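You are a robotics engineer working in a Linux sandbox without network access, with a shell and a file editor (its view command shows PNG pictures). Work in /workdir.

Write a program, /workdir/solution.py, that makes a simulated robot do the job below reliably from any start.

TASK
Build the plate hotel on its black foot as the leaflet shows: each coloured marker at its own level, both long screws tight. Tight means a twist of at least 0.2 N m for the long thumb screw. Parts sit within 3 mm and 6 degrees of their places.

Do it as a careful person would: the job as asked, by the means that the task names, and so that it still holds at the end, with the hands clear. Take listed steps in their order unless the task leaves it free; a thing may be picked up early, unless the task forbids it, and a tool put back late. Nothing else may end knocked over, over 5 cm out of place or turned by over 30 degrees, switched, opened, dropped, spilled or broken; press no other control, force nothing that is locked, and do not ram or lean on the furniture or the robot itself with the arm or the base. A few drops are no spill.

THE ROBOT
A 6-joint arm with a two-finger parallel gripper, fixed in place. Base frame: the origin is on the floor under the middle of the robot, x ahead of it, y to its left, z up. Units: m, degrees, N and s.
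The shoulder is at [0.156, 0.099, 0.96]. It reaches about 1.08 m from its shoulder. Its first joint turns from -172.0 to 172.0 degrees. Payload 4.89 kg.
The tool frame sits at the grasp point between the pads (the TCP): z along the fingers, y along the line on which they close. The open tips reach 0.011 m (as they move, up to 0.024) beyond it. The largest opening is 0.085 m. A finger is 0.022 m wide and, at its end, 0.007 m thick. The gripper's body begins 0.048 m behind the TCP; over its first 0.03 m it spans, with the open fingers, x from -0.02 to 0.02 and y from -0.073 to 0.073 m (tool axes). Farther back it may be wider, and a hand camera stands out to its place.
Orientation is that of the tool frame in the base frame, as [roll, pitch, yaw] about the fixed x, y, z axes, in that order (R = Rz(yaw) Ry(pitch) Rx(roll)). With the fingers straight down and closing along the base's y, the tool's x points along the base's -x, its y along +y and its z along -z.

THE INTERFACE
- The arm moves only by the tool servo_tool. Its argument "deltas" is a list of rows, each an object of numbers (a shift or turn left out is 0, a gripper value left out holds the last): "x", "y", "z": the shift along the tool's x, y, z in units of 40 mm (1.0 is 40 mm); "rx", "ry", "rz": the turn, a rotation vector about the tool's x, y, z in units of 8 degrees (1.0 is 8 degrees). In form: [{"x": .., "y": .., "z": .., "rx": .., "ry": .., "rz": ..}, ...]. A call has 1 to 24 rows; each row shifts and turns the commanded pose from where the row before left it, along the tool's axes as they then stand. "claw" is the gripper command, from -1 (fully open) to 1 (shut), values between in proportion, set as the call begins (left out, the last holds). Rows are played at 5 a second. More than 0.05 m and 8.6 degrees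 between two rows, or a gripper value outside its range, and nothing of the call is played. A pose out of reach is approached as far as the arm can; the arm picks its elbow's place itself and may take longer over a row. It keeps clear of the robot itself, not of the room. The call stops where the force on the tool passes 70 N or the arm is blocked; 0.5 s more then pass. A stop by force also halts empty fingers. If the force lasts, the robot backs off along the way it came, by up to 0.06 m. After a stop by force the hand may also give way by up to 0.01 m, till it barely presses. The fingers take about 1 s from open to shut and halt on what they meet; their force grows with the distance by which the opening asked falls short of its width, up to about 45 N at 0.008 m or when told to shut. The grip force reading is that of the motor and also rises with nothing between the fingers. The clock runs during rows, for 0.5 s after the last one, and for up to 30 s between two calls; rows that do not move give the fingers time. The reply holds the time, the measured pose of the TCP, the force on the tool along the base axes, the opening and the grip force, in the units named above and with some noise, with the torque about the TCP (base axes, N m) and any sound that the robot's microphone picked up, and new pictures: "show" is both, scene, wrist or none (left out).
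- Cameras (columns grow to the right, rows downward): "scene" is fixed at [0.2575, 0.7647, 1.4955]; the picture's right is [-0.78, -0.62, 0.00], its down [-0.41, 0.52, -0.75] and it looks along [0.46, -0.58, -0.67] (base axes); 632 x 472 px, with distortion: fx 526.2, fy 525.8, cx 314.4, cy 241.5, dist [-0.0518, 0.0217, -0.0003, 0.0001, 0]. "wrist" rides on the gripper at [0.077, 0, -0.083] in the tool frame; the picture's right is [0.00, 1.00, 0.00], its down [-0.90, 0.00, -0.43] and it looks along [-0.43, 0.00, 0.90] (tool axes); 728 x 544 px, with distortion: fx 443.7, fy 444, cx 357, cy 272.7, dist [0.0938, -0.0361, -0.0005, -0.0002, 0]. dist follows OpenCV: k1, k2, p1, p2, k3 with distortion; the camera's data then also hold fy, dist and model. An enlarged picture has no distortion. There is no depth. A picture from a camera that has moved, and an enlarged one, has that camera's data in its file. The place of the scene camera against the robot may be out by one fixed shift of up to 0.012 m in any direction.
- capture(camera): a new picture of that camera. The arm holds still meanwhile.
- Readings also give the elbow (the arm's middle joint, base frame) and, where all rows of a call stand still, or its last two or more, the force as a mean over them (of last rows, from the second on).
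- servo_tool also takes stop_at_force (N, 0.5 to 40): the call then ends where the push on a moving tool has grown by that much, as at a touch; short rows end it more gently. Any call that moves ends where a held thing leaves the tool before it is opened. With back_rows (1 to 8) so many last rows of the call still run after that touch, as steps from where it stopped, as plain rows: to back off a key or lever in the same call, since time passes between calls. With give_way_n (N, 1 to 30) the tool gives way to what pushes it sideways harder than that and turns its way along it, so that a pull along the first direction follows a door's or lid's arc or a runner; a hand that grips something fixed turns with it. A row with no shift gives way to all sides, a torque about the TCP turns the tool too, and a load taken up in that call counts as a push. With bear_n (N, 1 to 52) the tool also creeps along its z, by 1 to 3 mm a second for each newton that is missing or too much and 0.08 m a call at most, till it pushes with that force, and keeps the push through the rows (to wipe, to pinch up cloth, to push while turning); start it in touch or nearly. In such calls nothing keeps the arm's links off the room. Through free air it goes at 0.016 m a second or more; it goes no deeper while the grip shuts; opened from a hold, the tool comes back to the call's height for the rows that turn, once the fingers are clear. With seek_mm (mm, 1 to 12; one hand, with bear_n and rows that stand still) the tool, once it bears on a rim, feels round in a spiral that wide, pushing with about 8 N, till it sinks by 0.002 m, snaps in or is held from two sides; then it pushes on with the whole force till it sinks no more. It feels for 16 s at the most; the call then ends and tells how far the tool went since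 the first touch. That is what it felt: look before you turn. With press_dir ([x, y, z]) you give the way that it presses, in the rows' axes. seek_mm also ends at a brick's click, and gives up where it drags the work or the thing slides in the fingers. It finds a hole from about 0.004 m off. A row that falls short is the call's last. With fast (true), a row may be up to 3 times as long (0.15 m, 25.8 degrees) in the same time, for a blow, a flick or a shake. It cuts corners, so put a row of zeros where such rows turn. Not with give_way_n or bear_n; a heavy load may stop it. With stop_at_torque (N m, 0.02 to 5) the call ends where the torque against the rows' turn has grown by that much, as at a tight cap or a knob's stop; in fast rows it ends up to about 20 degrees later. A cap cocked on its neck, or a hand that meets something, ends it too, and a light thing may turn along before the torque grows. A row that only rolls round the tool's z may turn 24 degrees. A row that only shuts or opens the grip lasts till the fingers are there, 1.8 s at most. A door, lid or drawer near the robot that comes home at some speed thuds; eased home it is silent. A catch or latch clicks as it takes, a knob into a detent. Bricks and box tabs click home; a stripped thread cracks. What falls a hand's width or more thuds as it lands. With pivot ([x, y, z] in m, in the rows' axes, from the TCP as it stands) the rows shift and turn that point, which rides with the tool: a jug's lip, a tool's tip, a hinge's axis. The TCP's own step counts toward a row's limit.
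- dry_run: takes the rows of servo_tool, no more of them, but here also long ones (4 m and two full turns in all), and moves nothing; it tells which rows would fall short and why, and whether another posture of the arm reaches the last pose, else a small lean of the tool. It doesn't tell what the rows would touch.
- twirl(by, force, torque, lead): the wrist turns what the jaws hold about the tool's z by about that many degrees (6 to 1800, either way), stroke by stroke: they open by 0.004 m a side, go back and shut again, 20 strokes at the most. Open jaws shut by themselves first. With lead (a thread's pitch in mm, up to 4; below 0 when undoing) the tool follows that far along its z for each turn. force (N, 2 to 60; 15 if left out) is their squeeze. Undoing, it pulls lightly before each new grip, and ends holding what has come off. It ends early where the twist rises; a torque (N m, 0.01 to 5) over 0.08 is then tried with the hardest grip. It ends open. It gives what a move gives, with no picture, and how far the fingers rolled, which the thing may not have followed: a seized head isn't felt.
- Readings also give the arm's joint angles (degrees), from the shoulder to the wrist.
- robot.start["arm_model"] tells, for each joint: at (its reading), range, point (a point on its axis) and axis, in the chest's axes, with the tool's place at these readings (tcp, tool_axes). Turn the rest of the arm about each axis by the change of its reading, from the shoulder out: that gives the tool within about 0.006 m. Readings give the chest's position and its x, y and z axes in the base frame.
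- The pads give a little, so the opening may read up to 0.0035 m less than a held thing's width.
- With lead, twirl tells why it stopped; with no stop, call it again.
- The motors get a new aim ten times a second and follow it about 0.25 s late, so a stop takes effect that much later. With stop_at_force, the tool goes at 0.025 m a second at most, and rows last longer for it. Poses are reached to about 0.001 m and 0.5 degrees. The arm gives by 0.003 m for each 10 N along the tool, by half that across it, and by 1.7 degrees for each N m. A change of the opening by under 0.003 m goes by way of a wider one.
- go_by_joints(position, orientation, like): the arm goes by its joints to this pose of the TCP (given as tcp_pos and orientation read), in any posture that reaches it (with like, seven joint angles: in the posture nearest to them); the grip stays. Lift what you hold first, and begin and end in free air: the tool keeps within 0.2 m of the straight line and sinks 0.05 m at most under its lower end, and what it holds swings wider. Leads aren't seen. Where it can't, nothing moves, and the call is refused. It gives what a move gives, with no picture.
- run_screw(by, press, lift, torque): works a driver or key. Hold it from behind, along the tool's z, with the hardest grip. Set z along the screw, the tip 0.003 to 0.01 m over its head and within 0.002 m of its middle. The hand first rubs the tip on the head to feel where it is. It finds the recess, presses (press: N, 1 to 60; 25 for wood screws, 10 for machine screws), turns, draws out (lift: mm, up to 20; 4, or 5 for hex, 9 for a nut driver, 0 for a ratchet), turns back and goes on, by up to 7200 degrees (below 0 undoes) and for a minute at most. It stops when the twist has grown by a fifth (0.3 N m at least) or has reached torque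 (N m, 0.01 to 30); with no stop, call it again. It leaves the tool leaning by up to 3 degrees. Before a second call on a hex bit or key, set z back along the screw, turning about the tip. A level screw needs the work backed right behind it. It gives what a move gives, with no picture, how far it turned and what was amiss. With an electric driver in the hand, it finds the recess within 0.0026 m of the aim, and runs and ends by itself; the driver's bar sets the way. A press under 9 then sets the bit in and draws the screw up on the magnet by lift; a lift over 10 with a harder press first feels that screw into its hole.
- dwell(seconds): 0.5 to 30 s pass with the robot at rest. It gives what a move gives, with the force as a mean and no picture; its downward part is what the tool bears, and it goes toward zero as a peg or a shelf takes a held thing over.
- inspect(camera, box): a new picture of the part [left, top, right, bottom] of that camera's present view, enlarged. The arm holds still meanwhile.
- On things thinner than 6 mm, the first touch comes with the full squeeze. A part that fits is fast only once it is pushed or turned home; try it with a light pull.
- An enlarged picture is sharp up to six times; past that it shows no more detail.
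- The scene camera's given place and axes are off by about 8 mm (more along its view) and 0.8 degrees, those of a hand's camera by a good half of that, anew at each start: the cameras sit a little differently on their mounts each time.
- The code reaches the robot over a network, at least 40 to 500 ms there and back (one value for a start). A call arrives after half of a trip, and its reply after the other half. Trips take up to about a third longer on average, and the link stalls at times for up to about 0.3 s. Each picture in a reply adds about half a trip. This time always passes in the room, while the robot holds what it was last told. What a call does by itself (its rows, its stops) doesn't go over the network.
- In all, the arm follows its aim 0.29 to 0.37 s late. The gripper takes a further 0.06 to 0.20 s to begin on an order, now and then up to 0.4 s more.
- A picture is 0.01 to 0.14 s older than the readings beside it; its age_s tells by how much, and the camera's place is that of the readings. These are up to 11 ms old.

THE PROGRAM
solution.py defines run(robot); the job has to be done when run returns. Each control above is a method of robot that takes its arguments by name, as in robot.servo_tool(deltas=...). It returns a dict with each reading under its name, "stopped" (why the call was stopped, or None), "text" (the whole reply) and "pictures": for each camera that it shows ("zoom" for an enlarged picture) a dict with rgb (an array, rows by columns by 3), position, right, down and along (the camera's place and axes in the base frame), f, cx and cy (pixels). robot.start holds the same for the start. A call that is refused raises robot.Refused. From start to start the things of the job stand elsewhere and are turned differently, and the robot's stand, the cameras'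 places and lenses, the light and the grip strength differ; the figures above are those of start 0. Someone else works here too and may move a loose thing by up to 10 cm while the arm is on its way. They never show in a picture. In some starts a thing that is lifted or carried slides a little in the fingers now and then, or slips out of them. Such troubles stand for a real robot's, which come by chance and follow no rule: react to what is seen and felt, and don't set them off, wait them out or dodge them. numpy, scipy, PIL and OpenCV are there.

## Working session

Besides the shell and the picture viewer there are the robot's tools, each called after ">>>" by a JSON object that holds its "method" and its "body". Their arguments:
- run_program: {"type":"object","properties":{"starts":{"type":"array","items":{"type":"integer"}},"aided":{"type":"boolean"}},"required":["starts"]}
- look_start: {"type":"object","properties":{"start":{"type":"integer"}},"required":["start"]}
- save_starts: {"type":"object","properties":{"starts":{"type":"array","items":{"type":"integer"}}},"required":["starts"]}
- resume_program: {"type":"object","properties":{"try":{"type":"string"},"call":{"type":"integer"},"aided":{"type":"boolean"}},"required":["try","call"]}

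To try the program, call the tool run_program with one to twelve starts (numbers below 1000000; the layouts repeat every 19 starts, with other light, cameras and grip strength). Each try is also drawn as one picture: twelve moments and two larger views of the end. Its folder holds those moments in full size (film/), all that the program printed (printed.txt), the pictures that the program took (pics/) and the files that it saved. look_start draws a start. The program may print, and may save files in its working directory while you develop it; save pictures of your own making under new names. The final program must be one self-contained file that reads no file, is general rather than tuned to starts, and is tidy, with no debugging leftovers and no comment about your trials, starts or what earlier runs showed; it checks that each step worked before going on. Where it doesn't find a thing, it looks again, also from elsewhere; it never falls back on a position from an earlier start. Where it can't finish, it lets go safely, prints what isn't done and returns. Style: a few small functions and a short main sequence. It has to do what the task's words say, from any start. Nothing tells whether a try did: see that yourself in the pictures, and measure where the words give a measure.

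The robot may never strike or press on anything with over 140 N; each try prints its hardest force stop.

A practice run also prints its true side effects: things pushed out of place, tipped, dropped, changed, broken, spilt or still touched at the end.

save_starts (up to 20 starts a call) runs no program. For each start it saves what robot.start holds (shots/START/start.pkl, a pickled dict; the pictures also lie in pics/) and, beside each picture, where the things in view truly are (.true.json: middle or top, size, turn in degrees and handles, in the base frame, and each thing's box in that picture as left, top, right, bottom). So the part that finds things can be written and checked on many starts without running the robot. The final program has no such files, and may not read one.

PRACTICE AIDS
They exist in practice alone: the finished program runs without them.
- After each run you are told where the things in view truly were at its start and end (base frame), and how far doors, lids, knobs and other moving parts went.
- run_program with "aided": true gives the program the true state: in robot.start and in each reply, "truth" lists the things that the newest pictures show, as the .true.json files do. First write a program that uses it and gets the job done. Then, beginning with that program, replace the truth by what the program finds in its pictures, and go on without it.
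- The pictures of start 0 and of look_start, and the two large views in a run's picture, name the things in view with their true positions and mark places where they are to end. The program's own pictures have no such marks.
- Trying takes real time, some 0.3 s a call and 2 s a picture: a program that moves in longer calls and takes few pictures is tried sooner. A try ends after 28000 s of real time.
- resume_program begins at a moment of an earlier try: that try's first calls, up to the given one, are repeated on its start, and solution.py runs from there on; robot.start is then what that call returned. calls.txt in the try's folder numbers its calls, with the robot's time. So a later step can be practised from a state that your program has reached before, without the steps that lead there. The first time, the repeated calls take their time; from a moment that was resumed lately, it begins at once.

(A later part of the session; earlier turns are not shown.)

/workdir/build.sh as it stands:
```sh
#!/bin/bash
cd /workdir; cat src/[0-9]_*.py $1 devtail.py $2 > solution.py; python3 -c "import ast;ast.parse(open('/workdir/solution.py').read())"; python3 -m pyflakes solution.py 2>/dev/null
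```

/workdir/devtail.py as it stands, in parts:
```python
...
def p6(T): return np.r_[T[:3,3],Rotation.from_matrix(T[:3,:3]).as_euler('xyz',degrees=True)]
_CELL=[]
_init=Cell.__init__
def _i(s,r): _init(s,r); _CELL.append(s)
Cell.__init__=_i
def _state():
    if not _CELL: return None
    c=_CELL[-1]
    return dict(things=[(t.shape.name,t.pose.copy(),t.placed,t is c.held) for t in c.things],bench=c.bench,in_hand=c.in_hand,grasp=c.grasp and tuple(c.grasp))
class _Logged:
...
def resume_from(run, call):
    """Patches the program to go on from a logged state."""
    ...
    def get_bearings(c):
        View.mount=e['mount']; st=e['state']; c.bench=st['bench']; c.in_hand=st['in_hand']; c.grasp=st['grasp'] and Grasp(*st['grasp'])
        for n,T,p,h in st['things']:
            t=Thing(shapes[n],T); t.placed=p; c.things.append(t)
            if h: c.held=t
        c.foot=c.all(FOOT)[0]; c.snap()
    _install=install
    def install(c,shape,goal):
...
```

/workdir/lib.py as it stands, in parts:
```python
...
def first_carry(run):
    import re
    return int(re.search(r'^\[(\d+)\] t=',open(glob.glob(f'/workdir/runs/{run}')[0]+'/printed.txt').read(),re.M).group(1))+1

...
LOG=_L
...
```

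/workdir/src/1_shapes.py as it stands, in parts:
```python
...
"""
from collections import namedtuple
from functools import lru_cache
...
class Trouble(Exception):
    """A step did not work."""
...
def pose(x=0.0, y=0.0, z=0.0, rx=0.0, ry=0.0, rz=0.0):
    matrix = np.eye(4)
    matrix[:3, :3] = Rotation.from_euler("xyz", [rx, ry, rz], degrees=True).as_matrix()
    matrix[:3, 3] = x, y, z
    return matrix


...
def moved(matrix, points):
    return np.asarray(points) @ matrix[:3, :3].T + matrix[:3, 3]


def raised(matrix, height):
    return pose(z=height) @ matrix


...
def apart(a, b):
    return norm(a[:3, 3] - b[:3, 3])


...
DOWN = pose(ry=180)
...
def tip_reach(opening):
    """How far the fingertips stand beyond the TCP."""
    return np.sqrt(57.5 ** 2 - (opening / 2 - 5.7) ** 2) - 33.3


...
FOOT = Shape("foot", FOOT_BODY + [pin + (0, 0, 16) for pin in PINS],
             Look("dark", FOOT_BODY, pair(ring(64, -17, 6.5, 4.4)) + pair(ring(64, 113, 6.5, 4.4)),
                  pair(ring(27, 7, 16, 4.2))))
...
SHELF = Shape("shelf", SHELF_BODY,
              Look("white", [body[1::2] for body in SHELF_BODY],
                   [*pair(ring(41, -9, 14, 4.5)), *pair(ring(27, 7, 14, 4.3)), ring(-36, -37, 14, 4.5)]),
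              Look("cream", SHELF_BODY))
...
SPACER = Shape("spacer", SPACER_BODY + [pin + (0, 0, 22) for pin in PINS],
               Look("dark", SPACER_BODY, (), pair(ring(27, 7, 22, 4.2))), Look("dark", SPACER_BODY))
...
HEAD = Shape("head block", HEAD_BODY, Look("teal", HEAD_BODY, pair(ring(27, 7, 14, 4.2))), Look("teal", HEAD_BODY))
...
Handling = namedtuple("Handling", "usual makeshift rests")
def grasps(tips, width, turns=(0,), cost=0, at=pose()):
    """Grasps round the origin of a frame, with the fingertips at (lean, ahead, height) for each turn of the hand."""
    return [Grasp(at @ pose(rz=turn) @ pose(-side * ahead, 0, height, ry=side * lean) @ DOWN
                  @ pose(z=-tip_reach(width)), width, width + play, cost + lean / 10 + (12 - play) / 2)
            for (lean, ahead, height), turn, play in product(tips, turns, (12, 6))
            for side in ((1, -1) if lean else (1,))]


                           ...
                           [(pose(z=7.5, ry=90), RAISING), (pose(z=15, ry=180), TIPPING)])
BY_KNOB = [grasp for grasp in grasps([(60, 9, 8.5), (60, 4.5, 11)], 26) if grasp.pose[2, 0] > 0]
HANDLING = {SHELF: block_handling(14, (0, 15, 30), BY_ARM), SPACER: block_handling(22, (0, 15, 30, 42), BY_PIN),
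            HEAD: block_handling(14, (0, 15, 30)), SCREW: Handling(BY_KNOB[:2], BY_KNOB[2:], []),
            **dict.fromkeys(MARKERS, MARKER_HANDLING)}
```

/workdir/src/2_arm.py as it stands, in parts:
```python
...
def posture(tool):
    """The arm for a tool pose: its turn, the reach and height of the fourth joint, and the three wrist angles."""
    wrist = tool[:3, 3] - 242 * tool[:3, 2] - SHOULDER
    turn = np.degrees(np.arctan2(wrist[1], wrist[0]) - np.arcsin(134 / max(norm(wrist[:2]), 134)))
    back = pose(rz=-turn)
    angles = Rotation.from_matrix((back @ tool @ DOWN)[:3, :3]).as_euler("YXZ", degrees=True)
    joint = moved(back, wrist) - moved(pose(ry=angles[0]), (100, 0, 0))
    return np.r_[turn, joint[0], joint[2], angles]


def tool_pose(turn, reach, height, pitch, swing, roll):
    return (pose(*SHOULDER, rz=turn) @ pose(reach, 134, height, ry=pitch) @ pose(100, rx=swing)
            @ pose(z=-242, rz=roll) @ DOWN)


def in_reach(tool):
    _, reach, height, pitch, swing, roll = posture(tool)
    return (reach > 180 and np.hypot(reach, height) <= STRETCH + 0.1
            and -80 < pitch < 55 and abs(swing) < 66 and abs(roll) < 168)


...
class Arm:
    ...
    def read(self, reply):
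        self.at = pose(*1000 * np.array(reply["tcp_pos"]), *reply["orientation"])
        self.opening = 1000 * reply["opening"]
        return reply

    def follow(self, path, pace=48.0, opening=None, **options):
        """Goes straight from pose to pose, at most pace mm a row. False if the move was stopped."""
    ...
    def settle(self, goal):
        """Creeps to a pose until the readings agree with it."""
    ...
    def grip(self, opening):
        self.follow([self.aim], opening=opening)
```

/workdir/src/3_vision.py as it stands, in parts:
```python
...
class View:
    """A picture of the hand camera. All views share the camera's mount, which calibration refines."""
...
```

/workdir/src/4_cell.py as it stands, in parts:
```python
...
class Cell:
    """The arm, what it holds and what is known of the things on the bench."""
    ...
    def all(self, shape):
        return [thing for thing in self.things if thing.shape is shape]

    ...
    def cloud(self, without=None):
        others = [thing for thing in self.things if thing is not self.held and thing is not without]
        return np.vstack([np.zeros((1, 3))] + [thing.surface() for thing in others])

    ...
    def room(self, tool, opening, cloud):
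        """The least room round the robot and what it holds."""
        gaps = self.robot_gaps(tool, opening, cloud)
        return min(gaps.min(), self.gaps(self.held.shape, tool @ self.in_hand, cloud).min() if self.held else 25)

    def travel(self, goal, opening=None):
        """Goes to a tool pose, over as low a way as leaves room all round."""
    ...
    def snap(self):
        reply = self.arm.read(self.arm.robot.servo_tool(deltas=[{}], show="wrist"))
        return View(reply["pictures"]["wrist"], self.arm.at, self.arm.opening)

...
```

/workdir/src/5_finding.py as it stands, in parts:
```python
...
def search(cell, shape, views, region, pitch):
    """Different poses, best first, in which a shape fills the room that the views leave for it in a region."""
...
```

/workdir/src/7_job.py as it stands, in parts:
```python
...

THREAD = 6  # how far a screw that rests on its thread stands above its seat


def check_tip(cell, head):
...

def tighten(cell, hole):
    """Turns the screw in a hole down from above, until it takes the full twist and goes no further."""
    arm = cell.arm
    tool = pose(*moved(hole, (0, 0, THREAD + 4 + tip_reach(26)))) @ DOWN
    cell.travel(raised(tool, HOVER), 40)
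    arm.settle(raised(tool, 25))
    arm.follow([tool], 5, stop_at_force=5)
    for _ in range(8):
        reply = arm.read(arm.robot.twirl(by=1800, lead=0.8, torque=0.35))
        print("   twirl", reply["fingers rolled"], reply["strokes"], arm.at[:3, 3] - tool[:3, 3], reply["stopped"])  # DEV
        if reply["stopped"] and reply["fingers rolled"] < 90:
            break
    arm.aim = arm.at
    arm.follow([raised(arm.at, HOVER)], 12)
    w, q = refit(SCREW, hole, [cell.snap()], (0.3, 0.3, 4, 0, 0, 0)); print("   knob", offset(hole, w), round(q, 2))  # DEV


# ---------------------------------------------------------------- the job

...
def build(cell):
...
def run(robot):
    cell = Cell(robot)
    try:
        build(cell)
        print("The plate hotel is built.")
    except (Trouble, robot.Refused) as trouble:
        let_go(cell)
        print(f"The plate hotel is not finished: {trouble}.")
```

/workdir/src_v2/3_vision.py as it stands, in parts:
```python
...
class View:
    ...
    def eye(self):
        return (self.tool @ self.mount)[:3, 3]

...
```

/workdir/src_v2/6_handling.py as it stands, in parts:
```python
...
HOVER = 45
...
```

```bash
cd /workdir && python3 - <<'E'
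p='src/1_shapes.py'; s=open(p).read()
s=s.replace('''BY_KNOB = [grasp for grasp in grasps([(60, 9, 8.5), (60, 4.5, 11)], 26) if grasp.pose[2, 0] > 0]''','''BY_KNOB = [grasp for grasp in grasps([(60, 9, 8.5)], 26) + grasps([(60, 4.5, 11)], 26, cost=20) if grasp.pose[2, 0] > 0]''')
s=s.replace('Handling(BY_KNOB[:2], BY_KNOB[2:], [])','Handling(BY_KNOB, [], [])')
s=s.replace('''from collections import namedtuple''','''import re
from collections import namedtuple''')
open(p,'w').write(s)
p='src/7_job.py'; s=open(p).read()
a=s.index('def tighten('); b=s.index('# ---------------------------------------------------------------- the job')
s=s[:a]+'''def twist(reply):
    """The twist in N m at which a twirl ended, or 0 if none stopped it."""
    reason = reply["stopped"] or ""
    figure = re.search(r"([\\d.]+) N m", reason)
    return float(figure[1]) if figure else TWIST * ("torque asked" in reason)


def tighten(cell, hole):
    """Turns the screw in a hole down from above. True if it ran in and then took the twist without turning on."""
    arm, turned, tight = cell.arm, 0, False
    tool = pose(*moved(hole, (0, 0, THREAD + 4 + tip_reach(26)))) @ DOWN
    cell.travel(raised(tool, HOVER), 40)
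    arm.settle(raised(tool, 25))
    arm.follow([tool], 5, stop_at_force=5)
    for _ in range(8 if apart(arm.at, tool) < 3 else 0):
        reply = arm.read(arm.robot.twirl(by=1800, lead=0.8, torque=TWIST))
        print("   twirl", reply["fingers rolled"], reply["strokes"], arm.at[:3, 3] - tool[:3, 3], reply["stopped"])  # DEV
        turned += reply["fingers rolled"]
        tight = twist(reply) > 0.21 and reply["fingers rolled"] < 90
        if tight:
            break
    arm.aim = arm.at
    arm.follow([raised(arm.at, HOVER)], 12)
    return tight and turned > 720


'''+s[b:]
s=s.replace('''above its seat
''','''above its seat
TWIST = 0.35  # N m, well over the 0.2 that counts as tight
''')
s=s.replace('''        tighten(cell, hole)
''','''        if not (tighten(cell, hole) or tighten(cell, hole)):
            raise Trouble("a screw could not be tightened")
''')
s=s.replace('''    cell = Cell(robot)
    try:
        build(cell)
''','''    cell = Cell(robot)
    home = cell.arm.at
    try:
        build(cell)
        cell.travel(home)
''')
open(p,'w').write(s)

p='devtail.py'; s=open(p).read()
s=s.replace('''_CELL=[]
''','''_CELL=[]
import builtins as _b, warnings as _w
_w.simplefilter('once')
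def print(*a):
    with open('notes.txt','a') as f: _b.print(*a,file=f)
    if str(a[0]).startswith(('The plate','Traceback','calls')): _b.print(*a)
''')
s=s.replace('''            if h: c.held=t
        c.foot=c.all(FOOT)[0]; c.snap()
''','''            if h: c.held=c.sought=t
        c.foot=c.all(FOOT)[0]; c.snap()
    global fetch
    _fetch=fetch
    def fetch(c,shape,goal):
        if c.held: raise Trouble('resumed while holding')
        return _fetch(c,shape,goal)
''')
s=s.replace("return dict(things=[(t.shape.name,t.pose.copy(),t.placed,t is c.held)","return dict(things=[(t.shape.name,t.pose.copy(),t.placed,t is c.held or t is c.sought)")
open(p,'w').write(s)
E
cat > post.py <<'E'
resume_from('017_start191',124)
_inst=install
def install(c,shape,goal):
    t=_inst(c,shape,goal)
    if shape is SPACER: raise Trouble('test done')
    return t
E
cat > pr.sh <<'E'
#!/bin/bash
cat /workdir/runs/$1/notes.txt | cut -c1-190 | sed 's/  */ /g; s/\[ /[/g'
E
./build.sh "" post.py; ls -d runs/017_start191; head -c 600 runs/017_start191/calls.txt
```

```text
runs/017_start191
1 4.8 s servo_tool
2 5.8 s servo_tool
3 10.4 s servo_tool
4 11.4 s servo_tool
5 14.2 s servo_tool
6 15.2 s servo_tool
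7 18.5 s servo_tool
8 19.5 s servo_tool
9 23.1 s servo_tool
10 24.1 s servo_tool
11 41.3 s servo_tool
12 42.3 s servo_tool
13 45.9 s servo_tool
14 46.9 s servo_tool
15 50.9 s servo_tool
16 51.9 s servo_tool
17 55.1 s servo_tool
18 56.1 s servo_tool
19 86.0 s servo_tool
20 87.1 s servo_tool
21 90.0 s servo_tool
22 91.0 s servo_tool
23 95.5 s servo_tool
24 96.5 s servo_tool
25 99.7 s servo_tool
26 100.7 s servo_tool
27 106.2 s servo_tool
28 107.2 s servo_tool
29 109.9 s servo_too
```

>>> {"method": "resume_program", "body": {"try": "017_start191", "call": 124, "aided": true}}

```text
start 191: the program ran to its end; ended at 463 s after 68 calls; force stops 0; side effects: none; picture: runs/018_start191/film.png
truly, at the start (base frame, m): red level marker middle [0.756, -0.074, 0.752], turned -115.0 degrees; hotel shelf middle [0.745, 0.16, 0.749], turned -90.0 degrees; spacer block middle [0.921, 0.16, 0.761], turned 162.0 degrees; yellow level marker middle [0.756, 0.02, 0.752], turned 96.0 degrees; hotel shelf middle [0.751, -0.164, 0.749], turned -87.0 degrees; spacer block middle [0.957, -0.171, 0.761], turned 150.0 degrees; green level marker middle [0.625, -0.026, 0.752], turned 107.0 degrees; hotel shelf middle [0.776, 0.278, 0.749], turned -90.0 degrees; spacer block middle [0.99, 0.301, 0.761], turned -99.0 degrees; blue level marker middle [0.756, 0.035, 0.747], turned -96.0 degrees; hotel shelf middle [0.736, -0.294, 0.749], turned -88.0 degrees; spacer block middle [0.975, -0.305, 0.761], turned -116.0 degrees; purple level marker middle [0.648, 0.075, 0.752], turned -136.0 degrees; hotel shelf middle [0.73, 0.421, 0.749], turned -105.0 degrees; head block middle [0.848, -0.449, 0.747], turned -29.0 degrees; long thumb screw middle [0.92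, 0.493, 0.846], turned -96.0 degrees
truly, at the end (base frame, m): red level marker middle [0.784, 0.036, 0.773], turned -126.0 degrees; hotel shelf middle [0.875, 0.0, 0.765], turned -90.0 degrees; spacer block middle [0.831, 0.0, 0.791], turned -90.0 degrees; yellow level marker middle [0.699, 0.066, 0.758], turned 105.0 degrees; hotel shelf middle [0.751, -0.164, 0.749], turned -87.0 degrees; spacer block middle [0.957, -0.171, 0.761], turned 150.0 degrees; green level marker middle [0.625, -0.026, 0.752], turned 107.0 degrees; hotel shelf middle [0.776, 0.278, 0.749], turned -90.0 degrees; spacer block middle [0.711, -0.441, 0.761], turned -90.0 degrees; blue level marker middle [0.699, 0.0, 0.758], turned -77.0 degrees; hotel shelf middle [0.736, -0.294, 0.749], turned -88.0 degrees; spacer block middle [0.907, -0.286, 0.761], turned -135.0 degrees; purple level marker middle [0.648, 0.075, 0.752], turned -136.0 degrees; hotel shelf middle [0.73, 0.421, 0.749], turned -105.0 degrees; head block middle [0.848, -0.449, 0.747], turned -29.0 degrees; marker block middle [0.699, 0.0, 0.748], turned -90.0 degrees
solution.py:1328: ResourceWarning: unclosed file <_io.BufferedReader name='/workdir/runs/017_start191/log.pkl'>
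  e=_pickle.load(open(f'/workdir/runs/{run}/log.pkl','rb'))[call-1]
ResourceWarning: Enable tracemalloc to get the object allocation traceback
solution.py:1104: UserWarning: Gimbal lock detected. Setting third angle to zero since it is not possible to uniquely determine all angles.
  carry(cell, thing, usual + makeshift, list(islice(free_places(cell, thing, *rest), 24))) for rest in rests)
The plate hotel is not finished: test done.
solution.py:1353: ResourceWarning: unclosed file <_io.BufferedWriter name='log.pkl'>
  _pickle.dump(LOG.log, open('log.pkl', 'wb')); print('calls', len(LOG.log), 'sim', LOG.log[-1].get('t'), 'real', round(_time.time() - t0), 'cpu', round(_time.process_time()))
ResourceWarning: Enable tracemalloc to get the object allocation traceback
calls 68 sim 462.3 real 168 cpu 19
```

```bash
cd /workdir && ./pr.sh 018_start191; ls runs/018_start191/pics | head -30 | tr '\n' ' '; wc -l solution.py
```

```text
Looking again: resumed while holding.
 lost ['spacer']
 [18] stray spacer [854.9 88.3 784.9] [846.7 95.4 743.9 12.2 -0.5 -170.6] 0.83
 survey: missing []
[18] t=359.3 carry blue marker [758.9 34.1 746.2 180. -87.3 174.3] to [700.1 160. 746.6 45. -90. 0. ] cost 9.0 [-2.7 0.1 2.6]
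 confirm blue marker [-0.1 0.4 -0.2 -0.6 0. 0. ] 0.91
 gripped [0.6 -0.2 0. 0.1 0.1 0. ] 14.5
 hold [0.4 -0.2 0.1 -0.1 2.9 -0.2] 1.0
 put blue marker [-1. -0.5 -0.9] 0
 confirm blue marker [-0.1 0.3 1.7 0.1 0. 0. ] 0.96
[35] t=396.5 carry blue marker [698.7 158.9 746.5 5. 90. -129.9] to [698.4 -0. 755.1 0. 0. -90.1] cost 4.5 [-27.9 36.8 -131.5]
 confirm blue marker [0. -0.6 -0.2 0.2 0. 0. ] 0.98
 gripped [0.3 0.1 0.6 0.1 0.1 0.2] 14.4
 hold [0.4 -0.2 0.2 -0.1 1.3 -0.1] 0.81
 put blue marker [0.7 -1. 5. ] 4.3
 confirm blue marker [2.2 0. -0. 0. 0. 0.2] 1.0
[51] t=429.8 carry spacer [846.7 95.4 743.9 12.2 -0.5 -170.6] to [820. -0.1 769.1 -0. -0. -90. ] cost 1.5 [14.1 -13.8 4.3]
 confirm spacer [-0. 0.5 -0.3 -0. -0. -0.1] 0.55
 gripped [-0.1 0.8 -0.4 0.1 -0.2 0.3] 44.2
 hold [-0. -0.2 -1. 0.9 -0.8 0. ] 0.72
 put spacer [-0.4 -0. -0.2] 0
 confirm spacer [0.2 -0.1 -0.3 -0. -0. -0.2] 0.65
The plate hotel is not finished: test done.
calls 68 sim 462.3 real 168 cpu 19
154_wrist.json 154_wrist.png 157_wrist.json 157_wrist.png 159_wrist.json 159_wrist.png 162_wrist.json 162_wrist.png 164_wrist.json 164_wrist.png 166_wrist.json 166_wrist.png 169_wrist.json 169_wrist.png 171_wrist.json 171_wrist.png 173_wrist.json 173_wrist.png 176_wrist.json 176_wrist.png 184_wrist.json 184_wrist.png 192_wrist.json 192_wrist.png 195_wrist.json 195_wrist.png 202_wrist.json 202_wrist.png 209_wrist.json 209_wrist.png 1359 solution.py
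```

```bash
cd /workdir && python3 - <<'E'
p='src/2_arm.py'; s=open(p).read()
s=s.replace('''    angles = Rotation.from_matrix((back @ tool @ DOWN)[:3, :3]).as_euler("YXZ", degrees=True)
''','''    axes = back @ tool @ DOWN
    angles = np.degrees(np.arctan2([axes[0, 2], -axes[1, 2], axes[1, 0]], [axes[2, 2], norm(axes[1, :2]), axes[1, 1]]))
''')
open(p,'w').write(s)
p='src/1_shapes.py'; s=open(p).read()
s=s.replace('''    matrix = np.eye(4)
    matrix[:3, :3] = Rotation.from_euler("xyz", [rx, ry, rz], degrees=True).as_matrix()
    matrix[:3, 3] = x, y, z
    return matrix
''','''    """The pose for a shift and for turns about the fixed x, y and z axes, in that order."""
    matrix = np.eye(4)
    if rx or ry or rz:
        matrix[:3, :3] = Rotation.from_euler("xyz", [rx, ry, rz], degrees=True).as_matrix()
    matrix[:3, 3] = x, y, z
    return matrix
''')
open(p,'w').write(s)
p='devtail.py'; s=open(p).read()
s=s.replace("_w.simplefilter('once')","_w.simplefilter('ignore')")
open(p,'w').write(s)
E
python3 -c "
from lib import *
for a in ((10,600,100,20,-30,150),(-30,500,0,-60,50,-100)): print(posture(tool_pose(*a)))"
cat > drop.py <<'E'
_put=put; _D=dict(n=0,rng=None,last=None)
def put(cell,goal):
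    if _D['rng'] is None: _D['rng']=np.random.default_rng(int(abs(View.mount[0,3])*1e6))
    rng=_D['rng']; z=goal[2,3]-cell.bench
    if cell.held.shape in (SHELF,SPACER,HEAD) and z>DROP_FROM and _D['n']<DROP_MAX and _D['last']!=round(z) and rng.random()<DROP_P:
        _D['n']+=1; _D['last']=round(z)
        d=(cell.held.pose[:3,3]-goal[:3,3])*(1,1,0); d=d/norm(d)*rng.uniform(60,170)
        end=raised(goal,rng.uniform(35,55))@inv(cell.in_hand)
        start=pose(*d)@end
        if in_reach(start) and cell.room(start,50,cell.cloud())>8:
            cell.travel(start); print(f'[{len(LOG.log)}] TEST DROP',cell.held.shape.name,d,z)
            cell.arm.follow([end],30,opening=cell.grasp.opening)
            cell.arm.grip(0)
            raise Trouble('test drop')
    return _put(cell,goal)
E
(echo "DROP_FROM,DROP_MAX,DROP_P=60,3,0.45"; cat drop.py) > post.py; ./build.sh "" post.py
```

```text
[ 10. 600. 100.  20. -30. 150.]
[ -30.  500.   -0.  -60.   50. -100.]
```

>>> {"method": "run_program", "body": {"starts": [209,210,211,212,213,218,220,222,223,225,226,227], "aided": true}}

```text
start 209: the program ran to its end; ended at 1586 s after 550 calls; force stops 0; side effects: none; picture: runs/019_start209/film.png
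truly, at the start (base frame, m): red level marker middle [0.573, -0.008, 0.752], turned -19.0 degrees; hotel shelf middle [0.677, 0.209, 0.749], turned -94.0 degrees; spacer block middle [0.932, 0.165, 0.761], turned 45.0 degrees; yellow level marker middle [0.701, 0.062, 0.752], turned -20.0 degrees; hotel shelf middle [0.673, -0.107, 0.749], turned -89.0 degrees; spacer block middle [0.927, -0.105, 0.761], turned -47.0 degrees; green level marker middle [0.808, -0.057, 0.752], turned 114.0 degrees; hotel shelf middle [0.69, 0.34, 0.749], turned -92.0 degrees; spacer block middle [0.89, 0.304, 0.761], turned -152.0 degrees; blue level marker middle [0.859, 0.063, 0.757], turned -141.0 degrees; hotel shelf middle [0.687, -0.257, 0.749], turned -96.0 degrees; spacer block middle [0.981, -0.224, 0.761], turned -7.0 degrees; purple level marker middle [0.61, 0.058, 0.752], turned 147.0 degrees; hotel shelf middle [0.725, 0.498, 0.749], turned -73.0 degrees; head block middle [0.933, -0.314, 0.747], turned -1.0 degrees; long thumb screw middle [0.93, 0.493, 0.846], turned -107.0 degrees
truly, at the end (base frame, m): red level marker middle [0.733, 0.086, 0.772], turned 105.0 degrees; hotel shelf middle [0.825, 0.049, 0.801], turned -91.0 degrees; spacer block middle [0.781, 0.05, 0.827], turned -90.0 degrees; yellow level marker middle [0.734, 0.086, 0.808], turned -106.0 degrees; hotel shelf middle [0.825, 0.05, 0.765], turned -90.0 degrees; spacer block middle [0.781, 0.05, 0.791], turned -90.0 degrees; green level marker middle [0.733, 0.087, 0.844], turned 75.0 degrees; hotel shelf middle [0.824, 0.05, 0.837], turned -90.0 degrees; spacer block middle [0.781, 0.051, 0.863], turned -90.0 degrees; blue level marker middle [0.733, 0.086, 0.869], turned 165.0 degrees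; hotel shelf middle [0.824, 0.051, 0.869], turned 90.0 degrees; spacer block middle [0.781, 0.05, 0.899], turned -90.0 degrees; purple level marker middle [0.734, 0.086, 0.916], turned 171.0 degrees; hotel shelf middle [0.825, 0.05, 0.909], turned -90.0 degrees; head block middle [0.77, 0.051, 0.921], turned -90.0 degrees; long thumb screw middle [0.777, 0.023, 0.849], turned -142.0 degrees
The plate hotel is built.
calls 550 sim 1585.7 real 2476 cpu 135

start 210: the program ran to its end; ended at 1483 s after 516 calls; force stops 0; side effects: none; picture: runs/019_start210/film.png
truly, at the start (base frame, m): red level marker middle [0.756, -0.074, 0.752], turned -115.0 degrees; hotel shelf middle [0.745, 0.16, 0.749], turned -90.0 degrees; spacer block middle [0.921, 0.16, 0.761], turned 162.0 degrees; yellow level marker middle [0.756, 0.02, 0.752], turned 96.0 degrees; hotel shelf middle [0.751, -0.164, 0.749], turned -87.0 degrees; spacer block middle [0.957, -0.171, 0.761], turned 150.0 degrees; green level marker middle [0.625, -0.026, 0.752], turned 107.0 degrees; hotel shelf middle [0.776, 0.278, 0.749], turned -90.0 degrees; spacer block middle [0.99, 0.301, 0.761], turned -99.0 degrees; blue level marker middle [0.756, 0.035, 0.747], turned -96.0 degrees; hotel shelf middle [0.736, -0.294, 0.749], turned -88.0 degrees; spacer block middle [0.975, -0.305, 0.761], turned -116.0 degrees; purple level marker middle [0.648, 0.075, 0.752], turned -136.0 degrees; hotel shelf middle [0.73, 0.421, 0.749], turned -105.0 degrees; head block middle [0.848, -0.449, 0.747], turned -29.0 degrees; long thumb screw middle [0.92, 0.493, 0.846], turned -96.0 degrees
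truly, at the end (base frame, m): red level marker middle [0.783, 0.036, 0.772], turned -70.0 degrees; hotel shelf middle [0.874, 0.001, 0.765], turned -90.0 degrees; spacer block middle [0.831, 0.0, 0.791], turned -90.0 degrees; yellow level marker middle [0.783, 0.036, 0.808], turned 46.0 degrees; hotel shelf middle [0.874, 0.001, 0.801], turned -89.0 degrees; spacer block middle [0.831, 0.0, 0.827], turned -90.0 degrees; green level marker middle [0.783, 0.035, 0.844], turned 110.0 degrees; hotel shelf middle [0.875, 0.0, 0.837], turned -89.0 degrees; spacer block middle [0.831, 0.0, 0.899], turned -90.0 degrees; blue level marker middle [0.783, 0.036, 0.88], turned -96.0 degrees; hotel shelf middle [0.874, 0.0, 0.873], turned -90.0 degrees; spacer block middle [0.831, 0.0, 0.863], turned -90.0 degrees; purple level marker middle [0.782, 0.036, 0.916], turned -119.0 degrees; hotel shelf middle [0.874, 0.0, 0.909], turned -90.0 degrees; head block middle [0.82, 0.0, 0.921], turned -90.0 degrees; long thumb screw middle [0.827, -0.027, 0.849], turned -156.0 degrees
The plate hotel is built.
calls 516 sim 1482.5 real 2217 cpu 134

start 211: the program ran to its end; ended at 2083 s after 830 calls; force stops 0; side effects: none; picture: runs/019_start211/film.png
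truly, at the start (base frame, m): red level marker middle [0.653, -0.154, 0.748], turned 59.0 degrees; hotel shelf middle [0.626, 0.104, 0.749], turned -90.0 degrees; spacer block middle [0.881, 0.055, 0.761], turned 63.0 degrees; yellow level marker middle [0.543, -0.062, 0.752], turned -1.0 degrees; hotel shelf middle [0.663, -0.215, 0.749], turned -93.0 degrees; spacer block middle [0.851, -0.184, 0.761], turned 6.0 degrees; green level marker middle [0.55, -0.128, 0.752], turned -120.0 degrees; hotel shelf middle [0.636, 0.24, 0.749], turned -81.0 degrees; spacer block middle [0.964, 0.212, 0.761], turned -1.0 degrees; blue level marker middle [0.512, 0.015, 0.752], turned -19.0 degrees; hotel shelf middle [0.658, -0.338, 0.749], turned -91.0 degrees; spacer block middle [0.9, -0.399, 0.761], turned -146.0 degrees; purple level marker middle [0.606, -0.051, 0.758], turned -90.0 degrees; hotel shelf middle [0.645, 0.389, 0.749], turned -90.0 degrees; head block middle [0.721, -0.469, 0.747], turned -35.0 degrees; long thumb screw middle [0.832, 0.435, 0.846], turned -58.0 degrees
truly, at the end (base frame, m): hotel shelf middle [0.774, -0.05, 0.801], turned -90.0 degrees; spacer block middle [0.731, -0.049, 0.827], turned -90.0 degrees; yellow level marker middle [0.683, -0.147, 0.748], turned -166.0 degrees; hotel shelf middle [0.774, -0.05, 0.765], turned -90.0 degrees; spacer block middle [0.731, -0.05, 0.791], turned -90.0 degrees; green level marker middle [0.684, -0.013, 0.845], turned -106.0 degrees; hotel shelf middle [0.775, -0.049, 0.905], turned 89.0 degrees; spacer block middle [0.731, -0.049, 0.863], turned -91.0 degrees; blue level marker middle [0.684, -0.012, 0.881], turned -32.0 degrees; hotel shelf middle [0.775, -0.05, 0.837], turned -90.0 degrees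; spacer block middle [0.731, -0.049, 0.899], turned -91.0 degrees; purple level marker middle [0.606, -0.051, 0.758], turned -90.0 degrees; hotel shelf middle [0.774, -0.05, 0.873], turned -91.0 degrees; long thumb screw middle [0.832, 0.435, 0.846], turned -58.0 degrees; long thumb screw middle [0.863, 0.384, 0.846], turned -58.0 degrees; purple coupling middle [0.722, -0.728, 0.746], turned 0.0 degrees
The plate hotel is not finished: a shelf could not be put in its place.
calls 830 sim 2082.7 real 2726 cpu 335

start 212: the program ran to its end; ended at 2292 s after 865 calls; force stops 0; side effects: none; picture: runs/019_start212/film.png
truly, at the start (base frame, m): red level marker middle [0.591, -0.092, 0.752], turned -136.0 degrees; hotel shelf middle [0.672, 0.109, 0.749], turned -91.0 degrees; spacer block middle [0.926, 0.088, 0.761], turned -56.0 degrees; yellow level marker middle [0.826, 0.08, 0.752], turned -177.0 degrees; hotel shelf middle [0.686, -0.208, 0.749], turned -88.0 degrees; spacer block middle [0.849, -0.246, 0.761], turned -94.0 degrees; green level marker middle [0.69, -0.125, 0.752], turned -138.0 degrees; hotel shelf middle [0.673, 0.277, 0.749], turned -95.0 degrees; spacer block middle [0.886, 0.277, 0.761], turned -96.0 degrees; blue level marker middle [0.585, -0.026, 0.752], turned 70.0 degrees; hotel shelf middle [0.695, -0.342, 0.749], turned -90.0 degrees; spacer block middle [0.934, -0.458, 0.761], turned -133.0 degrees; purple level marker middle [0.699, -0.102, 0.752], turned -128.0 degrees; hotel shelf middle [0.719, 0.408, 0.749], turned -92.0 degrees; head block middle [0.706, -0.471, 0.747], turned 77.0 degrees; long thumb screw middle [0.926, 0.433, 0.846], turned -98.0 degrees
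truly, at the end (base frame, m): red level marker middle [0.733, -0.014, 0.773], turned -135.0 degrees; hotel shelf middle [0.825, -0.049, 0.801], turned -90.0 degrees; spacer block middle [0.781, -0.05, 0.791], turned -90.0 degrees; yellow level marker middle [0.733, -0.014, 0.809], turned -169.0 degrees; hotel shelf middle [0.824, -0.05, 0.765], turned -90.0 degrees; spacer block middle [0.781, -0.049, 0.827], turned -89.0 degrees; green level marker middle [0.733, -0.013, 0.845], turned 21.0 degrees; hotel shelf middle [0.825, -0.048, 0.869], turned 91.0 degrees; spacer block middle [0.781, -0.049, 0.863], turned -89.0 degrees; blue level marker middle [0.585, -0.026, 0.752], turned 70.0 degrees; hotel shelf middle [0.825, -0.049, 0.837], turned -90.0 degrees; spacer block middle [0.857, -0.458, 0.761], turned -135.0 degrees; purple level marker middle [0.648, -0.017, 0.758], turned -100.0 degrees; hotel shelf middle [0.727, 0.411, 0.749], turned -93.0 degrees; head block middle [0.706, -0.471, 0.747], turned 77.0 degrees; long thumb screw middle [0.926, 0.433, 0.846], turned -98.0 degrees
The plate hotel is not finished: a shelf could not be put in its place.
calls 865 sim 2291.7 real 4748 cpu 314

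start 213: the program ran to its end; ended at 896 s after 336 calls; force stops 0; side effects: none; picture: runs/019_start213/film.png
truly, at the start (base frame, m): red level marker middle [0.841, -0.226, 0.752], turned 30.0 degrees; hotel shelf middle [0.719, 0.069, 0.749], turned -87.0 degrees; spacer block middle [0.925, 0.088, 0.761], turned 176.0 degrees; yellow level marker middle [0.698, -0.05, 0.752], turned -7.0 degrees; hotel shelf middle [0.695, -0.26, 0.749], turned -90.0 degrees; spacer block middle [0.974, -0.068, 0.761], turned -84.0 degrees; green level marker middle [0.699, -0.097, 0.752], turned 81.0 degrees; hotel shelf middle [0.704, 0.208, 0.749], turned -94.0 degrees; spacer block middle [0.875, 0.193, 0.761], turned -92.0 degrees; blue level marker middle [0.567, -0.186, 0.752], turned -73.0 degrees; hotel shelf middle [0.781, -0.453, 0.749], turned -169.0 degrees; spacer block middle [0.985, -0.422, 0.761], turned -122.0 degrees; purple level marker middle [0.582, 0.01, 0.752], turned 96.0 degrees; hotel shelf middle [0.72, 0.354, 0.749], turned -93.0 degrees; head block middle [0.686, -0.646, 0.747], turned -17.0 degrees; long thumb screw middle [0.954, 0.354, 0.846], turned -110.0 degrees
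truly, at the end (base frame, m): red level marker middle [0.732, -0.064, 0.773], turned 75.0 degrees; hotel shelf middle [0.824, -0.1, 0.765], turned -90.0 degrees; spacer block middle [0.781, -0.1, 0.791], turned -90.0 degrees; yellow level marker middle [0.734, -0.064, 0.809], turned -15.0 degrees; hotel shelf middle [0.825, -0.1, 0.801], turned -90.0 degrees; spacer block middle [0.661, -0.379, 0.761], turned -90.0 degrees; green level marker middle [0.731, -0.064, 0.833], turned 95.0 degrees; hotel shelf middle [0.704, 0.208, 0.749], turned -94.0 degrees; spacer block middle [0.875, 0.193, 0.761], turned -92.0 degrees; blue level marker middle [0.567, -0.186, 0.752], turned -73.0 degrees; hotel shelf middle [0.825, -0.1, 0.833], turned 90.0 degrees; spacer block middle [0.781, -0.1, 0.827], turned -90.0 degrees; purple level marker middle [0.582, 0.01, 0.752], turned 96.0 degrees; hotel shelf middle [0.72, 0.354, 0.749], turned -93.0 degrees; head block middle [0.686, -0.646, 0.747], turned -17.0 degrees; long thumb screw middle [0.954, 0.354, 0.846], turned -110.0 degrees
The plate hotel is not finished: a green marker could not be put in its place.
calls 336 sim 895.9 real 1337 cpu 201

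start 218: the program ran to its end; ended at 1768 s after 574 calls; force stops 1, the hardest at 70 N; side effects: none; picture: runs/019_start218/film.png
truly, at the start (base frame, m): red level marker middle [0.713, 0.023, 0.747], turned -89.0 degrees; hotel shelf middle [0.687, 0.217, 0.749], turned -89.0 degrees; spacer block middle [0.888, 0.205, 0.761], turned 56.0 degrees; yellow level marker middle [0.58, 0.112, 0.752], turned 2.0 degrees; hotel shelf middle [0.743, -0.128, 0.749], turned -96.0 degrees; spacer block middle [0.917, -0.048, 0.761], turned 68.0 degrees; green level marker middle [0.75, -0.011, 0.757], turned -33.0 degrees; hotel shelf middle [0.701, 0.347, 0.749], turned -88.0 degrees; spacer block middle [0.862, 0.359, 0.761], turned -81.0 degrees; blue level marker middle [0.704, 0.107, 0.748], turned 89.0 degrees; hotel shelf middle [0.662, -0.282, 0.749], turned -87.0 degrees; spacer block middle [0.87, -0.265, 0.761], turned -175.0 degrees; purple level marker middle [0.735, 0.04, 0.751], turned 159.0 degrees; hotel shelf middle [0.756, 0.505, 0.749], turned -90.0 degrees; head block middle [0.614, -0.437, 0.747], turned 62.0 degrees; long thumb screw middle [0.956, 0.508, 0.846], turned -90.0 degrees
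truly, at the end (base frame, m): red level marker middle [0.734, 0.085, 0.772], turned 2.0 degrees; hotel shelf middle [0.824, 0.05, 0.801], turned -90.0 degrees; spacer block middle [0.781, 0.05, 0.791], turned -90.0 degrees; yellow level marker middle [0.733, 0.086, 0.808], turned 18.0 degrees; hotel shelf middle [0.825, 0.05, 0.765], turned -90.0 degrees; spacer block middle [0.781, 0.049, 0.827], turned -90.0 degrees; green level marker middle [0.734, 0.085, 0.844], turned -53.0 degrees; hotel shelf middle [0.825, 0.049, 0.837], turned -90.0 degrees; spacer block middle [0.781, 0.049, 0.863], turned -90.0 degrees; blue level marker middle [0.734, 0.086, 0.88], turned -61.0 degrees; hotel shelf middle [0.825, 0.049, 0.873], turned -90.0 degrees; spacer block middle [0.781, 0.049, 0.899], turned -90.0 degrees; purple level marker middle [0.733, 0.085, 0.916], turned 178.0 degrees; hotel shelf middle [0.825, 0.05, 0.909], turned -89.0 degrees; head block middle [0.77, 0.05, 0.921], turned -90.0 degrees; long thumb screw middle [0.777, 0.023, 0.849], turned -143.0 degrees
The plate hotel is built.
calls 574 sim 1767.3 real 2477 cpu 141

start 220: the program ran to its end; ended at 3313 s after 1329 calls; force stops 0; side effects: none; picture: runs/019_start220/film.png
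truly, at the start (base frame, m): red level marker middle [0.498, -0.031, 0.752], turned -60.0 degrees; hotel shelf middle [0.582, 0.07, 0.749], turned -88.0 degrees; spacer block middle [0.772, 0.065, 0.761], turned -47.0 degrees; yellow level marker middle [0.605, -0.029, 0.752], turned -42.0 degrees; hotel shelf middle [0.589, -0.263, 0.749], turned -87.0 degrees; spacer block middle [0.778, -0.262, 0.761], turned 49.0 degrees; green level marker middle [0.605, -0.164, 0.752], turned -24.0 degrees; hotel shelf middle [0.575, 0.198, 0.749], turned -93.0 degrees; spacer block middle [0.837, 0.201, 0.761], turned -54.0 degrees; blue level marker middle [0.63, -0.067, 0.748], turned 83.0 degrees; hotel shelf middle [0.637, -0.428, 0.749], turned -71.0 degrees; spacer block middle [0.868, -0.452, 0.761], turned -85.0 degrees; purple level marker middle [0.503, -0.165, 0.752], turned -100.0 degrees; hotel shelf middle [0.614, 0.337, 0.749], turned -97.0 degrees; head block middle [0.705, -0.591, 0.747], turned -18.0 degrees; long thumb screw middle [0.796, 0.38, 0.846], turned -117.0 degrees
truly, at the end (base frame, m): hotel shelf middle [0.724, -0.099, 0.801], turned -90.0 degrees; spacer block middle [0.681, -0.1, 0.791], turned -90.0 degrees; hotel shelf middle [0.725, -0.1, 0.765], turned -90.0 degrees; spacer block middle [0.681, -0.099, 0.827], turned -90.0 degrees; hotel shelf middle [0.747, 0.008, 0.791], turned -106.0 degrees; spacer block middle [0.681, -0.1, 0.863], turned -90.0 degrees; hotel shelf middle [0.724, -0.099, 0.837], turned -90.0 degrees; spacer block middle [0.681, -0.1, 0.899], turned -90.0 degrees; hotel shelf middle [0.724, -0.099, 0.873], turned -90.0 degrees; head block middle [0.705, -0.591, 0.747], turned -18.0 degrees; long thumb screw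 middle [0.796, 0.38, 0.846], turned -117.0 degrees; long thumb screw middle [0.772, 0.325, 0.846], turned -115.0 degrees; purple coupling middle [0.672, -0.778, 0.746], turned 0.0 degrees; green coupling middle [0.638, -0.798, 0.746], turned 0.0 degrees; orange coupling middle [0.604, -0.768, 0.746], turned 0.0 degrees; reagent dock middle [0.766, -0.895, 0.773], turned -90.0 degrees
The plate hotel is not finished: a shelf could not be put in its place.
calls 1329 sim 3312.5 real 4147 cpu 606

start 222: the program ran to its end; ended at 1500 s after 523 calls; force stops 0; side effects: none; picture: runs/019_start222/film.png
truly, at the start (base frame, m): red level marker middle [0.646, -0.044, 0.752], turned 3.0 degrees; hotel shelf middle [0.745, 0.11, 0.749], turned -90.0 degrees; spacer block middle [0.907, 0.215, 0.761], turned -93.0 degrees; yellow level marker middle [0.668, 0.018, 0.752], turned -115.0 degrees; hotel shelf middle [0.745, -0.21, 0.749], turned -90.0 degrees; spacer block middle [0.78, -0.506, 0.761], turned -97.0 degrees; green level marker middle [0.754, -0.131, 0.752], turned 42.0 degrees; hotel shelf middle [0.748, 0.242, 0.749], turned -87.0 degrees; spacer block middle [1.003, 0.167, 0.761], turned -84.0 degrees; blue level marker middle [0.629, 0.031, 0.752], turned -48.0 degrees; hotel shelf middle [0.767, -0.36, 0.749], turned -81.0 degrees; spacer block middle [0.96, -0.248, 0.761], turned 178.0 degrees; purple level marker middle [0.608, -0.026, 0.752], turned 78.0 degrees; hotel shelf middle [0.762, 0.413, 0.749], turned -86.0 degrees; head block middle [0.675, -0.52, 0.747], turned 61.0 degrees; long thumb screw middle [0.94, 0.401, 0.846], turned -75.0 degrees
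truly, at the end (base frame, m): red level marker middle [0.783, -0.014, 0.772], turned 27.0 degrees; hotel shelf middle [0.874, -0.05, 0.765], turned -90.0 degrees; spacer block middle [0.831, -0.05, 0.863], turned -90.0 degrees; yellow level marker middle [0.782, -0.015, 0.808], turned -80.0 degrees; hotel shelf middle [0.874, -0.05, 0.801], turned -90.0 degrees; spacer block middle [0.83, -0.05, 0.899], turned -90.0 degrees; green level marker middle [0.783, -0.014, 0.844], turned 40.0 degrees; hotel shelf middle [0.875, -0.05, 0.837], turned -90.0 degrees; spacer block middle [0.831, -0.05, 0.791], turned -90.0 degrees; blue level marker middle [0.783, -0.014, 0.88], turned -61.0 degrees; hotel shelf middle [0.874, -0.05, 0.873], turned -90.0 degrees; spacer block middle [0.831, -0.05, 0.827], turned -90.0 degrees; purple level marker middle [0.783, -0.014, 0.916], turned 60.0 degrees; hotel shelf middle [0.874, -0.05, 0.909], turned -90.0 degrees; head block middle [0.82, -0.05, 0.921], turned -90.0 degrees; long thumb screw middle [0.827, -0.077, 0.849], turned -114.0 degrees
The plate hotel is built.
calls 523 sim 1500.4 real 2280 cpu 189

start 223: the program ran to its end; ended at 1910 s after 472 calls; force stops 0; side effects: none; picture: runs/019_start223/film.png
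truly, at the start (base frame, m): red level marker middle [0.554, -0.038, 0.752], turned -56.0 degrees; hotel shelf middle [0.546, 0.162, 0.749], turned -87.0 degrees; spacer block middle [0.783, 0.126, 0.761], turned 54.0 degrees; yellow level marker middle [0.556, 0.044, 0.752], turned -139.0 degrees; hotel shelf middle [0.538, -0.153, 0.749], turned -90.0 degrees; spacer block middle [0.742, -0.222, 0.761], turned 180.0 degrees; green level marker middle [0.453, -0.072, 0.752], turned -171.0 degrees; hotel shelf middle [0.536, 0.29, 0.749], turned -89.0 degrees; spacer block middle [0.715, 0.298, 0.761], turned -78.0 degrees; blue level marker middle [0.428, 0.01, 0.752], turned 142.0 degrees; hotel shelf middle [0.53, -0.295, 0.749], turned 100.0 degrees; spacer block middle [0.742, -0.355, 0.761], turned -158.0 degrees; purple level marker middle [0.419, -0.028, 0.752], turned 10.0 degrees; hotel shelf middle [0.548, 0.452, 0.749], turned -81.0 degrees; head block middle [0.557, -0.43, 0.747], turned 164.0 degrees; long thumb screw middle [0.825, 0.443, 0.846], turned -88.0 degrees
truly, at the end (base frame, m): red level marker middle [0.583, 0.036, 0.772], turned -43.0 degrees; hotel shelf middle [0.675, 0.0, 0.765], turned -90.0 degrees; spacer block middle [0.631, 0.0, 0.791], turned -90.0 degrees; yellow level marker middle [0.583, 0.036, 0.808], turned -75.0 degrees; hotel shelf middle [0.675, 0.001, 0.801], turned -90.0 degrees; spacer block middle [0.631, 0.001, 0.827], turned -90.0 degrees; green level marker middle [0.583, 0.037, 0.844], turned -128.0 degrees; hotel shelf middle [0.674, 0.002, 0.873], turned -89.0 degrees; spacer block middle [0.631, 0.001, 0.863], turned -90.0 degrees; blue level marker middle [0.582, 0.036, 0.88], turned 178.0 degrees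; hotel shelf middle [0.674, 0.001, 0.837], turned -90.0 degrees; spacer block middle [0.631, 0.001, 0.899], turned -89.0 degrees; purple level marker middle [0.582, 0.036, 0.916], turned 46.0 degrees; hotel shelf middle [0.674, 0.002, 0.909], turned -89.0 degrees; head block middle [0.62, 0.001, 0.921], turned -89.0 degrees; long thumb screw middle [0.825, 0.443, 0.846], turned -88.0 degrees
The plate hotel is not finished: a screw could not be tightened.
calls 472 sim 1909.8 real 4534 cpu 137

start 225: the program ran to its end; ended at 1852 s after 647 calls; force stops 0; side effects: none; picture: runs/019_start225/film.png
truly, at the start (base frame, m): red level marker middle [0.43, -0.074, 0.752], turned -67.0 degrees; hotel shelf middle [0.546, 0.165, 0.749], turned -95.0 degrees; spacer block middle [0.782, 0.168, 0.761], turned 40.0 degrees; yellow level marker middle [0.441, 0.052, 0.752], turned -32.0 degrees; hotel shelf middle [0.545, -0.16, 0.749], turned -90.0 degrees; spacer block middle [0.76, -0.147, 0.761], turned -106.0 degrees; green level marker middle [0.417, -0.235, 0.752], turned 35.0 degrees; hotel shelf middle [0.551, 0.3, 0.749], turned -90.0 degrees; spacer block middle [0.836, 0.317, 0.761], turned -69.0 degrees; blue level marker middle [0.553, 0.055, 0.752], turned 53.0 degrees; hotel shelf middle [0.576, -0.319, 0.749], turned -97.0 degrees; spacer block middle [0.666, -0.45, 0.761], turned -90.0 degrees; purple level marker middle [0.431, 0.015, 0.752], turned -50.0 degrees; hotel shelf middle [0.557, 0.46, 0.749], turned -91.0 degrees; head block middle [0.473, -0.469, 0.747], turned -117.0 degrees; long thumb screw middle [0.711, 0.379, 0.846], turned -98.0 degrees
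truly, at the end (base frame, m): red level marker middle [0.583, 0.036, 0.772], turned -15.0 degrees; hotel shelf middle [0.675, 0.001, 0.801], turned -90.0 degrees; spacer block middle [0.631, 0.001, 0.827], turned -90.0 degrees; yellow level marker middle [0.851, -0.058, 0.748], turned -148.0 degrees; hotel shelf middle [0.674, 0.0, 0.765], turned -90.0 degrees; spacer block middle [0.631, 0.0, 0.791], turned -90.0 degrees; green level marker middle [0.583, 0.036, 0.844], turned 105.0 degrees; hotel shelf middle [0.674, 0.001, 0.837], turned -90.0 degrees; spacer block middle [0.631, 0.0, 0.863], turned -90.0 degrees; blue level marker middle [0.582, 0.036, 0.88], turned 87.0 degrees; hotel shelf middle [0.674, 0.001, 0.873], turned -89.0 degrees; spacer block middle [0.631, 0.0, 0.899], turned -90.0 degrees; purple level marker middle [0.583, 0.035, 0.916], turned -66.0 degrees; hotel shelf middle [0.675, 0.001, 0.909], turned -90.0 degrees; head block middle [0.62, 0.0, 0.921], turned -90.0 degrees; long thumb screw middle [0.627, -0.027, 0.849], turned 166.0 degrees
The plate hotel is built.
calls 647 sim 1851.6 real 2751 cpu 226

start 226: the program ran to its end; ended at 1478 s after 592 calls; force stops 0; side effects: hotel marker on the floor; picture: runs/019_start226/film.png
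truly, at the start (base frame, m): red level marker middle [0.589, 0.022, 0.747], turned -123.0 degrees; hotel shelf middle [0.606, 0.16, 0.749], turned -86.0 degrees; spacer block middle [0.797, 0.162, 0.761], turned 105.0 degrees; yellow level marker middle [0.631, 0.039, 0.748], turned -107.0 degrees; hotel shelf middle [0.628, -0.164, 0.749], turned -96.0 degrees; spacer block middle [0.806, -0.199, 0.761], turned 123.0 degrees; green level marker middle [0.629, -0.053, 0.752], turned 41.0 degrees; hotel shelf middle [0.598, 0.295, 0.749], turned -94.0 degrees; spacer block middle [0.795, 0.296, 0.761], turned -4.0 degrees; blue level marker middle [0.511, -0.061, 0.752], turned -75.0 degrees; hotel shelf middle [0.599, -0.3, 0.749], turned -90.0 degrees; spacer block middle [0.769, -0.461, 0.761], turned -51.0 degrees; purple level marker middle [0.604, -0.001, 0.752], turned -165.0 degrees; hotel shelf middle [0.646, 0.451, 0.749], turned -84.0 degrees; head block middle [0.636, -0.433, 0.747], turned 142.0 degrees; long thumb screw middle [0.881, 0.446, 0.846], turned -103.0 degrees
truly, at the end (base frame, m): red level marker middle [0.633, 0.037, 0.773], turned 152.0 degrees; hotel shelf middle [0.725, 0.001, 0.801], turned -90.0 degrees; spacer block middle [0.681, 0.0, 0.791], turned -90.0 degrees; yellow level marker middle [0.633, 0.037, 0.809], turned -73.0 degrees; hotel shelf middle [0.724, 0.0, 0.765], turned -90.0 degrees; spacer block middle [0.681, 0.001, 0.827], turned -90.0 degrees; green level marker middle [0.548, 0.066, 0.758], turned 100.0 degrees; hotel shelf middle [0.598, 0.295, 0.749], turned -94.0 degrees; spacer block middle [0.795, 0.296, 0.761], turned -4.0 degrees; hotel shelf middle [0.503, -0.124, 0.757], turned 18.0 degrees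; purple level marker middle [0.583, -0.064, 0.748], turned -167.0 degrees; hotel shelf middle [0.646, 0.451, 0.749], turned -84.0 degrees; long thumb screw middle [0.881, 0.446, 0.846], turned -103.0 degrees; long thumb screw middle [0.868, 0.387, 0.846], turned -103.0 degrees; hotel leaflet middle [0.997, 0.003, 0.873], turned -90.0 degrees; screw block middle [0.875, 0.418, 0.765], turned -103.0 degrees
The plate hotel is not finished: a shelf could not be put in its place.
calls 592 sim 1477.9 real 1828 cpu 206

start 227: the program ran to its end; ended at 1025 s after 419 calls; force stops 0; side effects: none; picture: runs/019_start227/film.png
truly, at the start (base frame, m): red level marker middle [0.577, -0.11, 0.752], turned -124.0 degrees; hotel shelf middle [0.68, 0.167, 0.749], turned -88.0 degrees; spacer block middle [0.922, 0.154, 0.761], turned 110.0 degrees; yellow level marker middle [0.577, 0.084, 0.752], turned -117.0 degrees; hotel shelf middle [0.748, -0.165, 0.749], turned -85.0 degrees; spacer block middle [0.944, -0.183, 0.761], turned -75.0 degrees; green level marker middle [0.686, -0.015, 0.752], turned -158.0 degrees; hotel shelf middle [0.697, 0.296, 0.749], turned -91.0 degrees; spacer block middle [0.888, 0.298, 0.761], turned -77.0 degrees; blue level marker middle [0.586, -0.036, 0.752], turned -75.0 degrees; hotel shelf middle [0.695, -0.292, 0.749], turned -90.0 degrees; spacer block middle [0.872, -0.371, 0.761], turned -1.0 degrees; purple level marker middle [0.573, 0.044, 0.752], turned 90.0 degrees; hotel shelf middle [0.823, 0.443, 0.749], turned -82.0 degrees; head block middle [0.763, -0.49, 0.747], turned 84.0 degrees; long thumb screw middle [0.986, 0.457, 0.846], turned -82.0 degrees
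truly, at the end (base frame, m): red level marker middle [0.733, 0.035, 0.773], turned -79.0 degrees; hotel shelf middle [0.825, 0.0, 0.801], turned -89.0 degrees; spacer block middle [0.781, 0.0, 0.791], turned -90.0 degrees; yellow level marker middle [0.733, 0.035, 0.809], turned -146.0 degrees; hotel shelf middle [0.825, 0.0, 0.765], turned -90.0 degrees; spacer block middle [0.781, -0.001, 0.827], turned -90.0 degrees; green level marker middle [0.733, 0.035, 0.845], turned -130.0 degrees; hotel shelf middle [0.825, -0.001, 0.837], turned -90.0 degrees; spacer block middle [0.782, -0.001, 0.863], turned -90.0 degrees; blue level marker middle [0.734, 0.034, 0.881], turned -47.0 degrees; hotel shelf middle [0.826, -0.002, 0.905], turned 90.0 degrees; spacer block middle [0.782, -0.001, 0.899], turned -90.0 degrees; purple level marker middle [0.735, 0.033, 0.905], turned 58.0 degrees; hotel shelf middle [0.825, -0.001, 0.873], turned -90.0 degrees; head block middle [0.763, -0.49, 0.747], turned 84.0 degrees
The plate hotel is not finished: a purple marker could not be put in its place.
calls 419 sim 1025.3 real 1629 cpu 199
```

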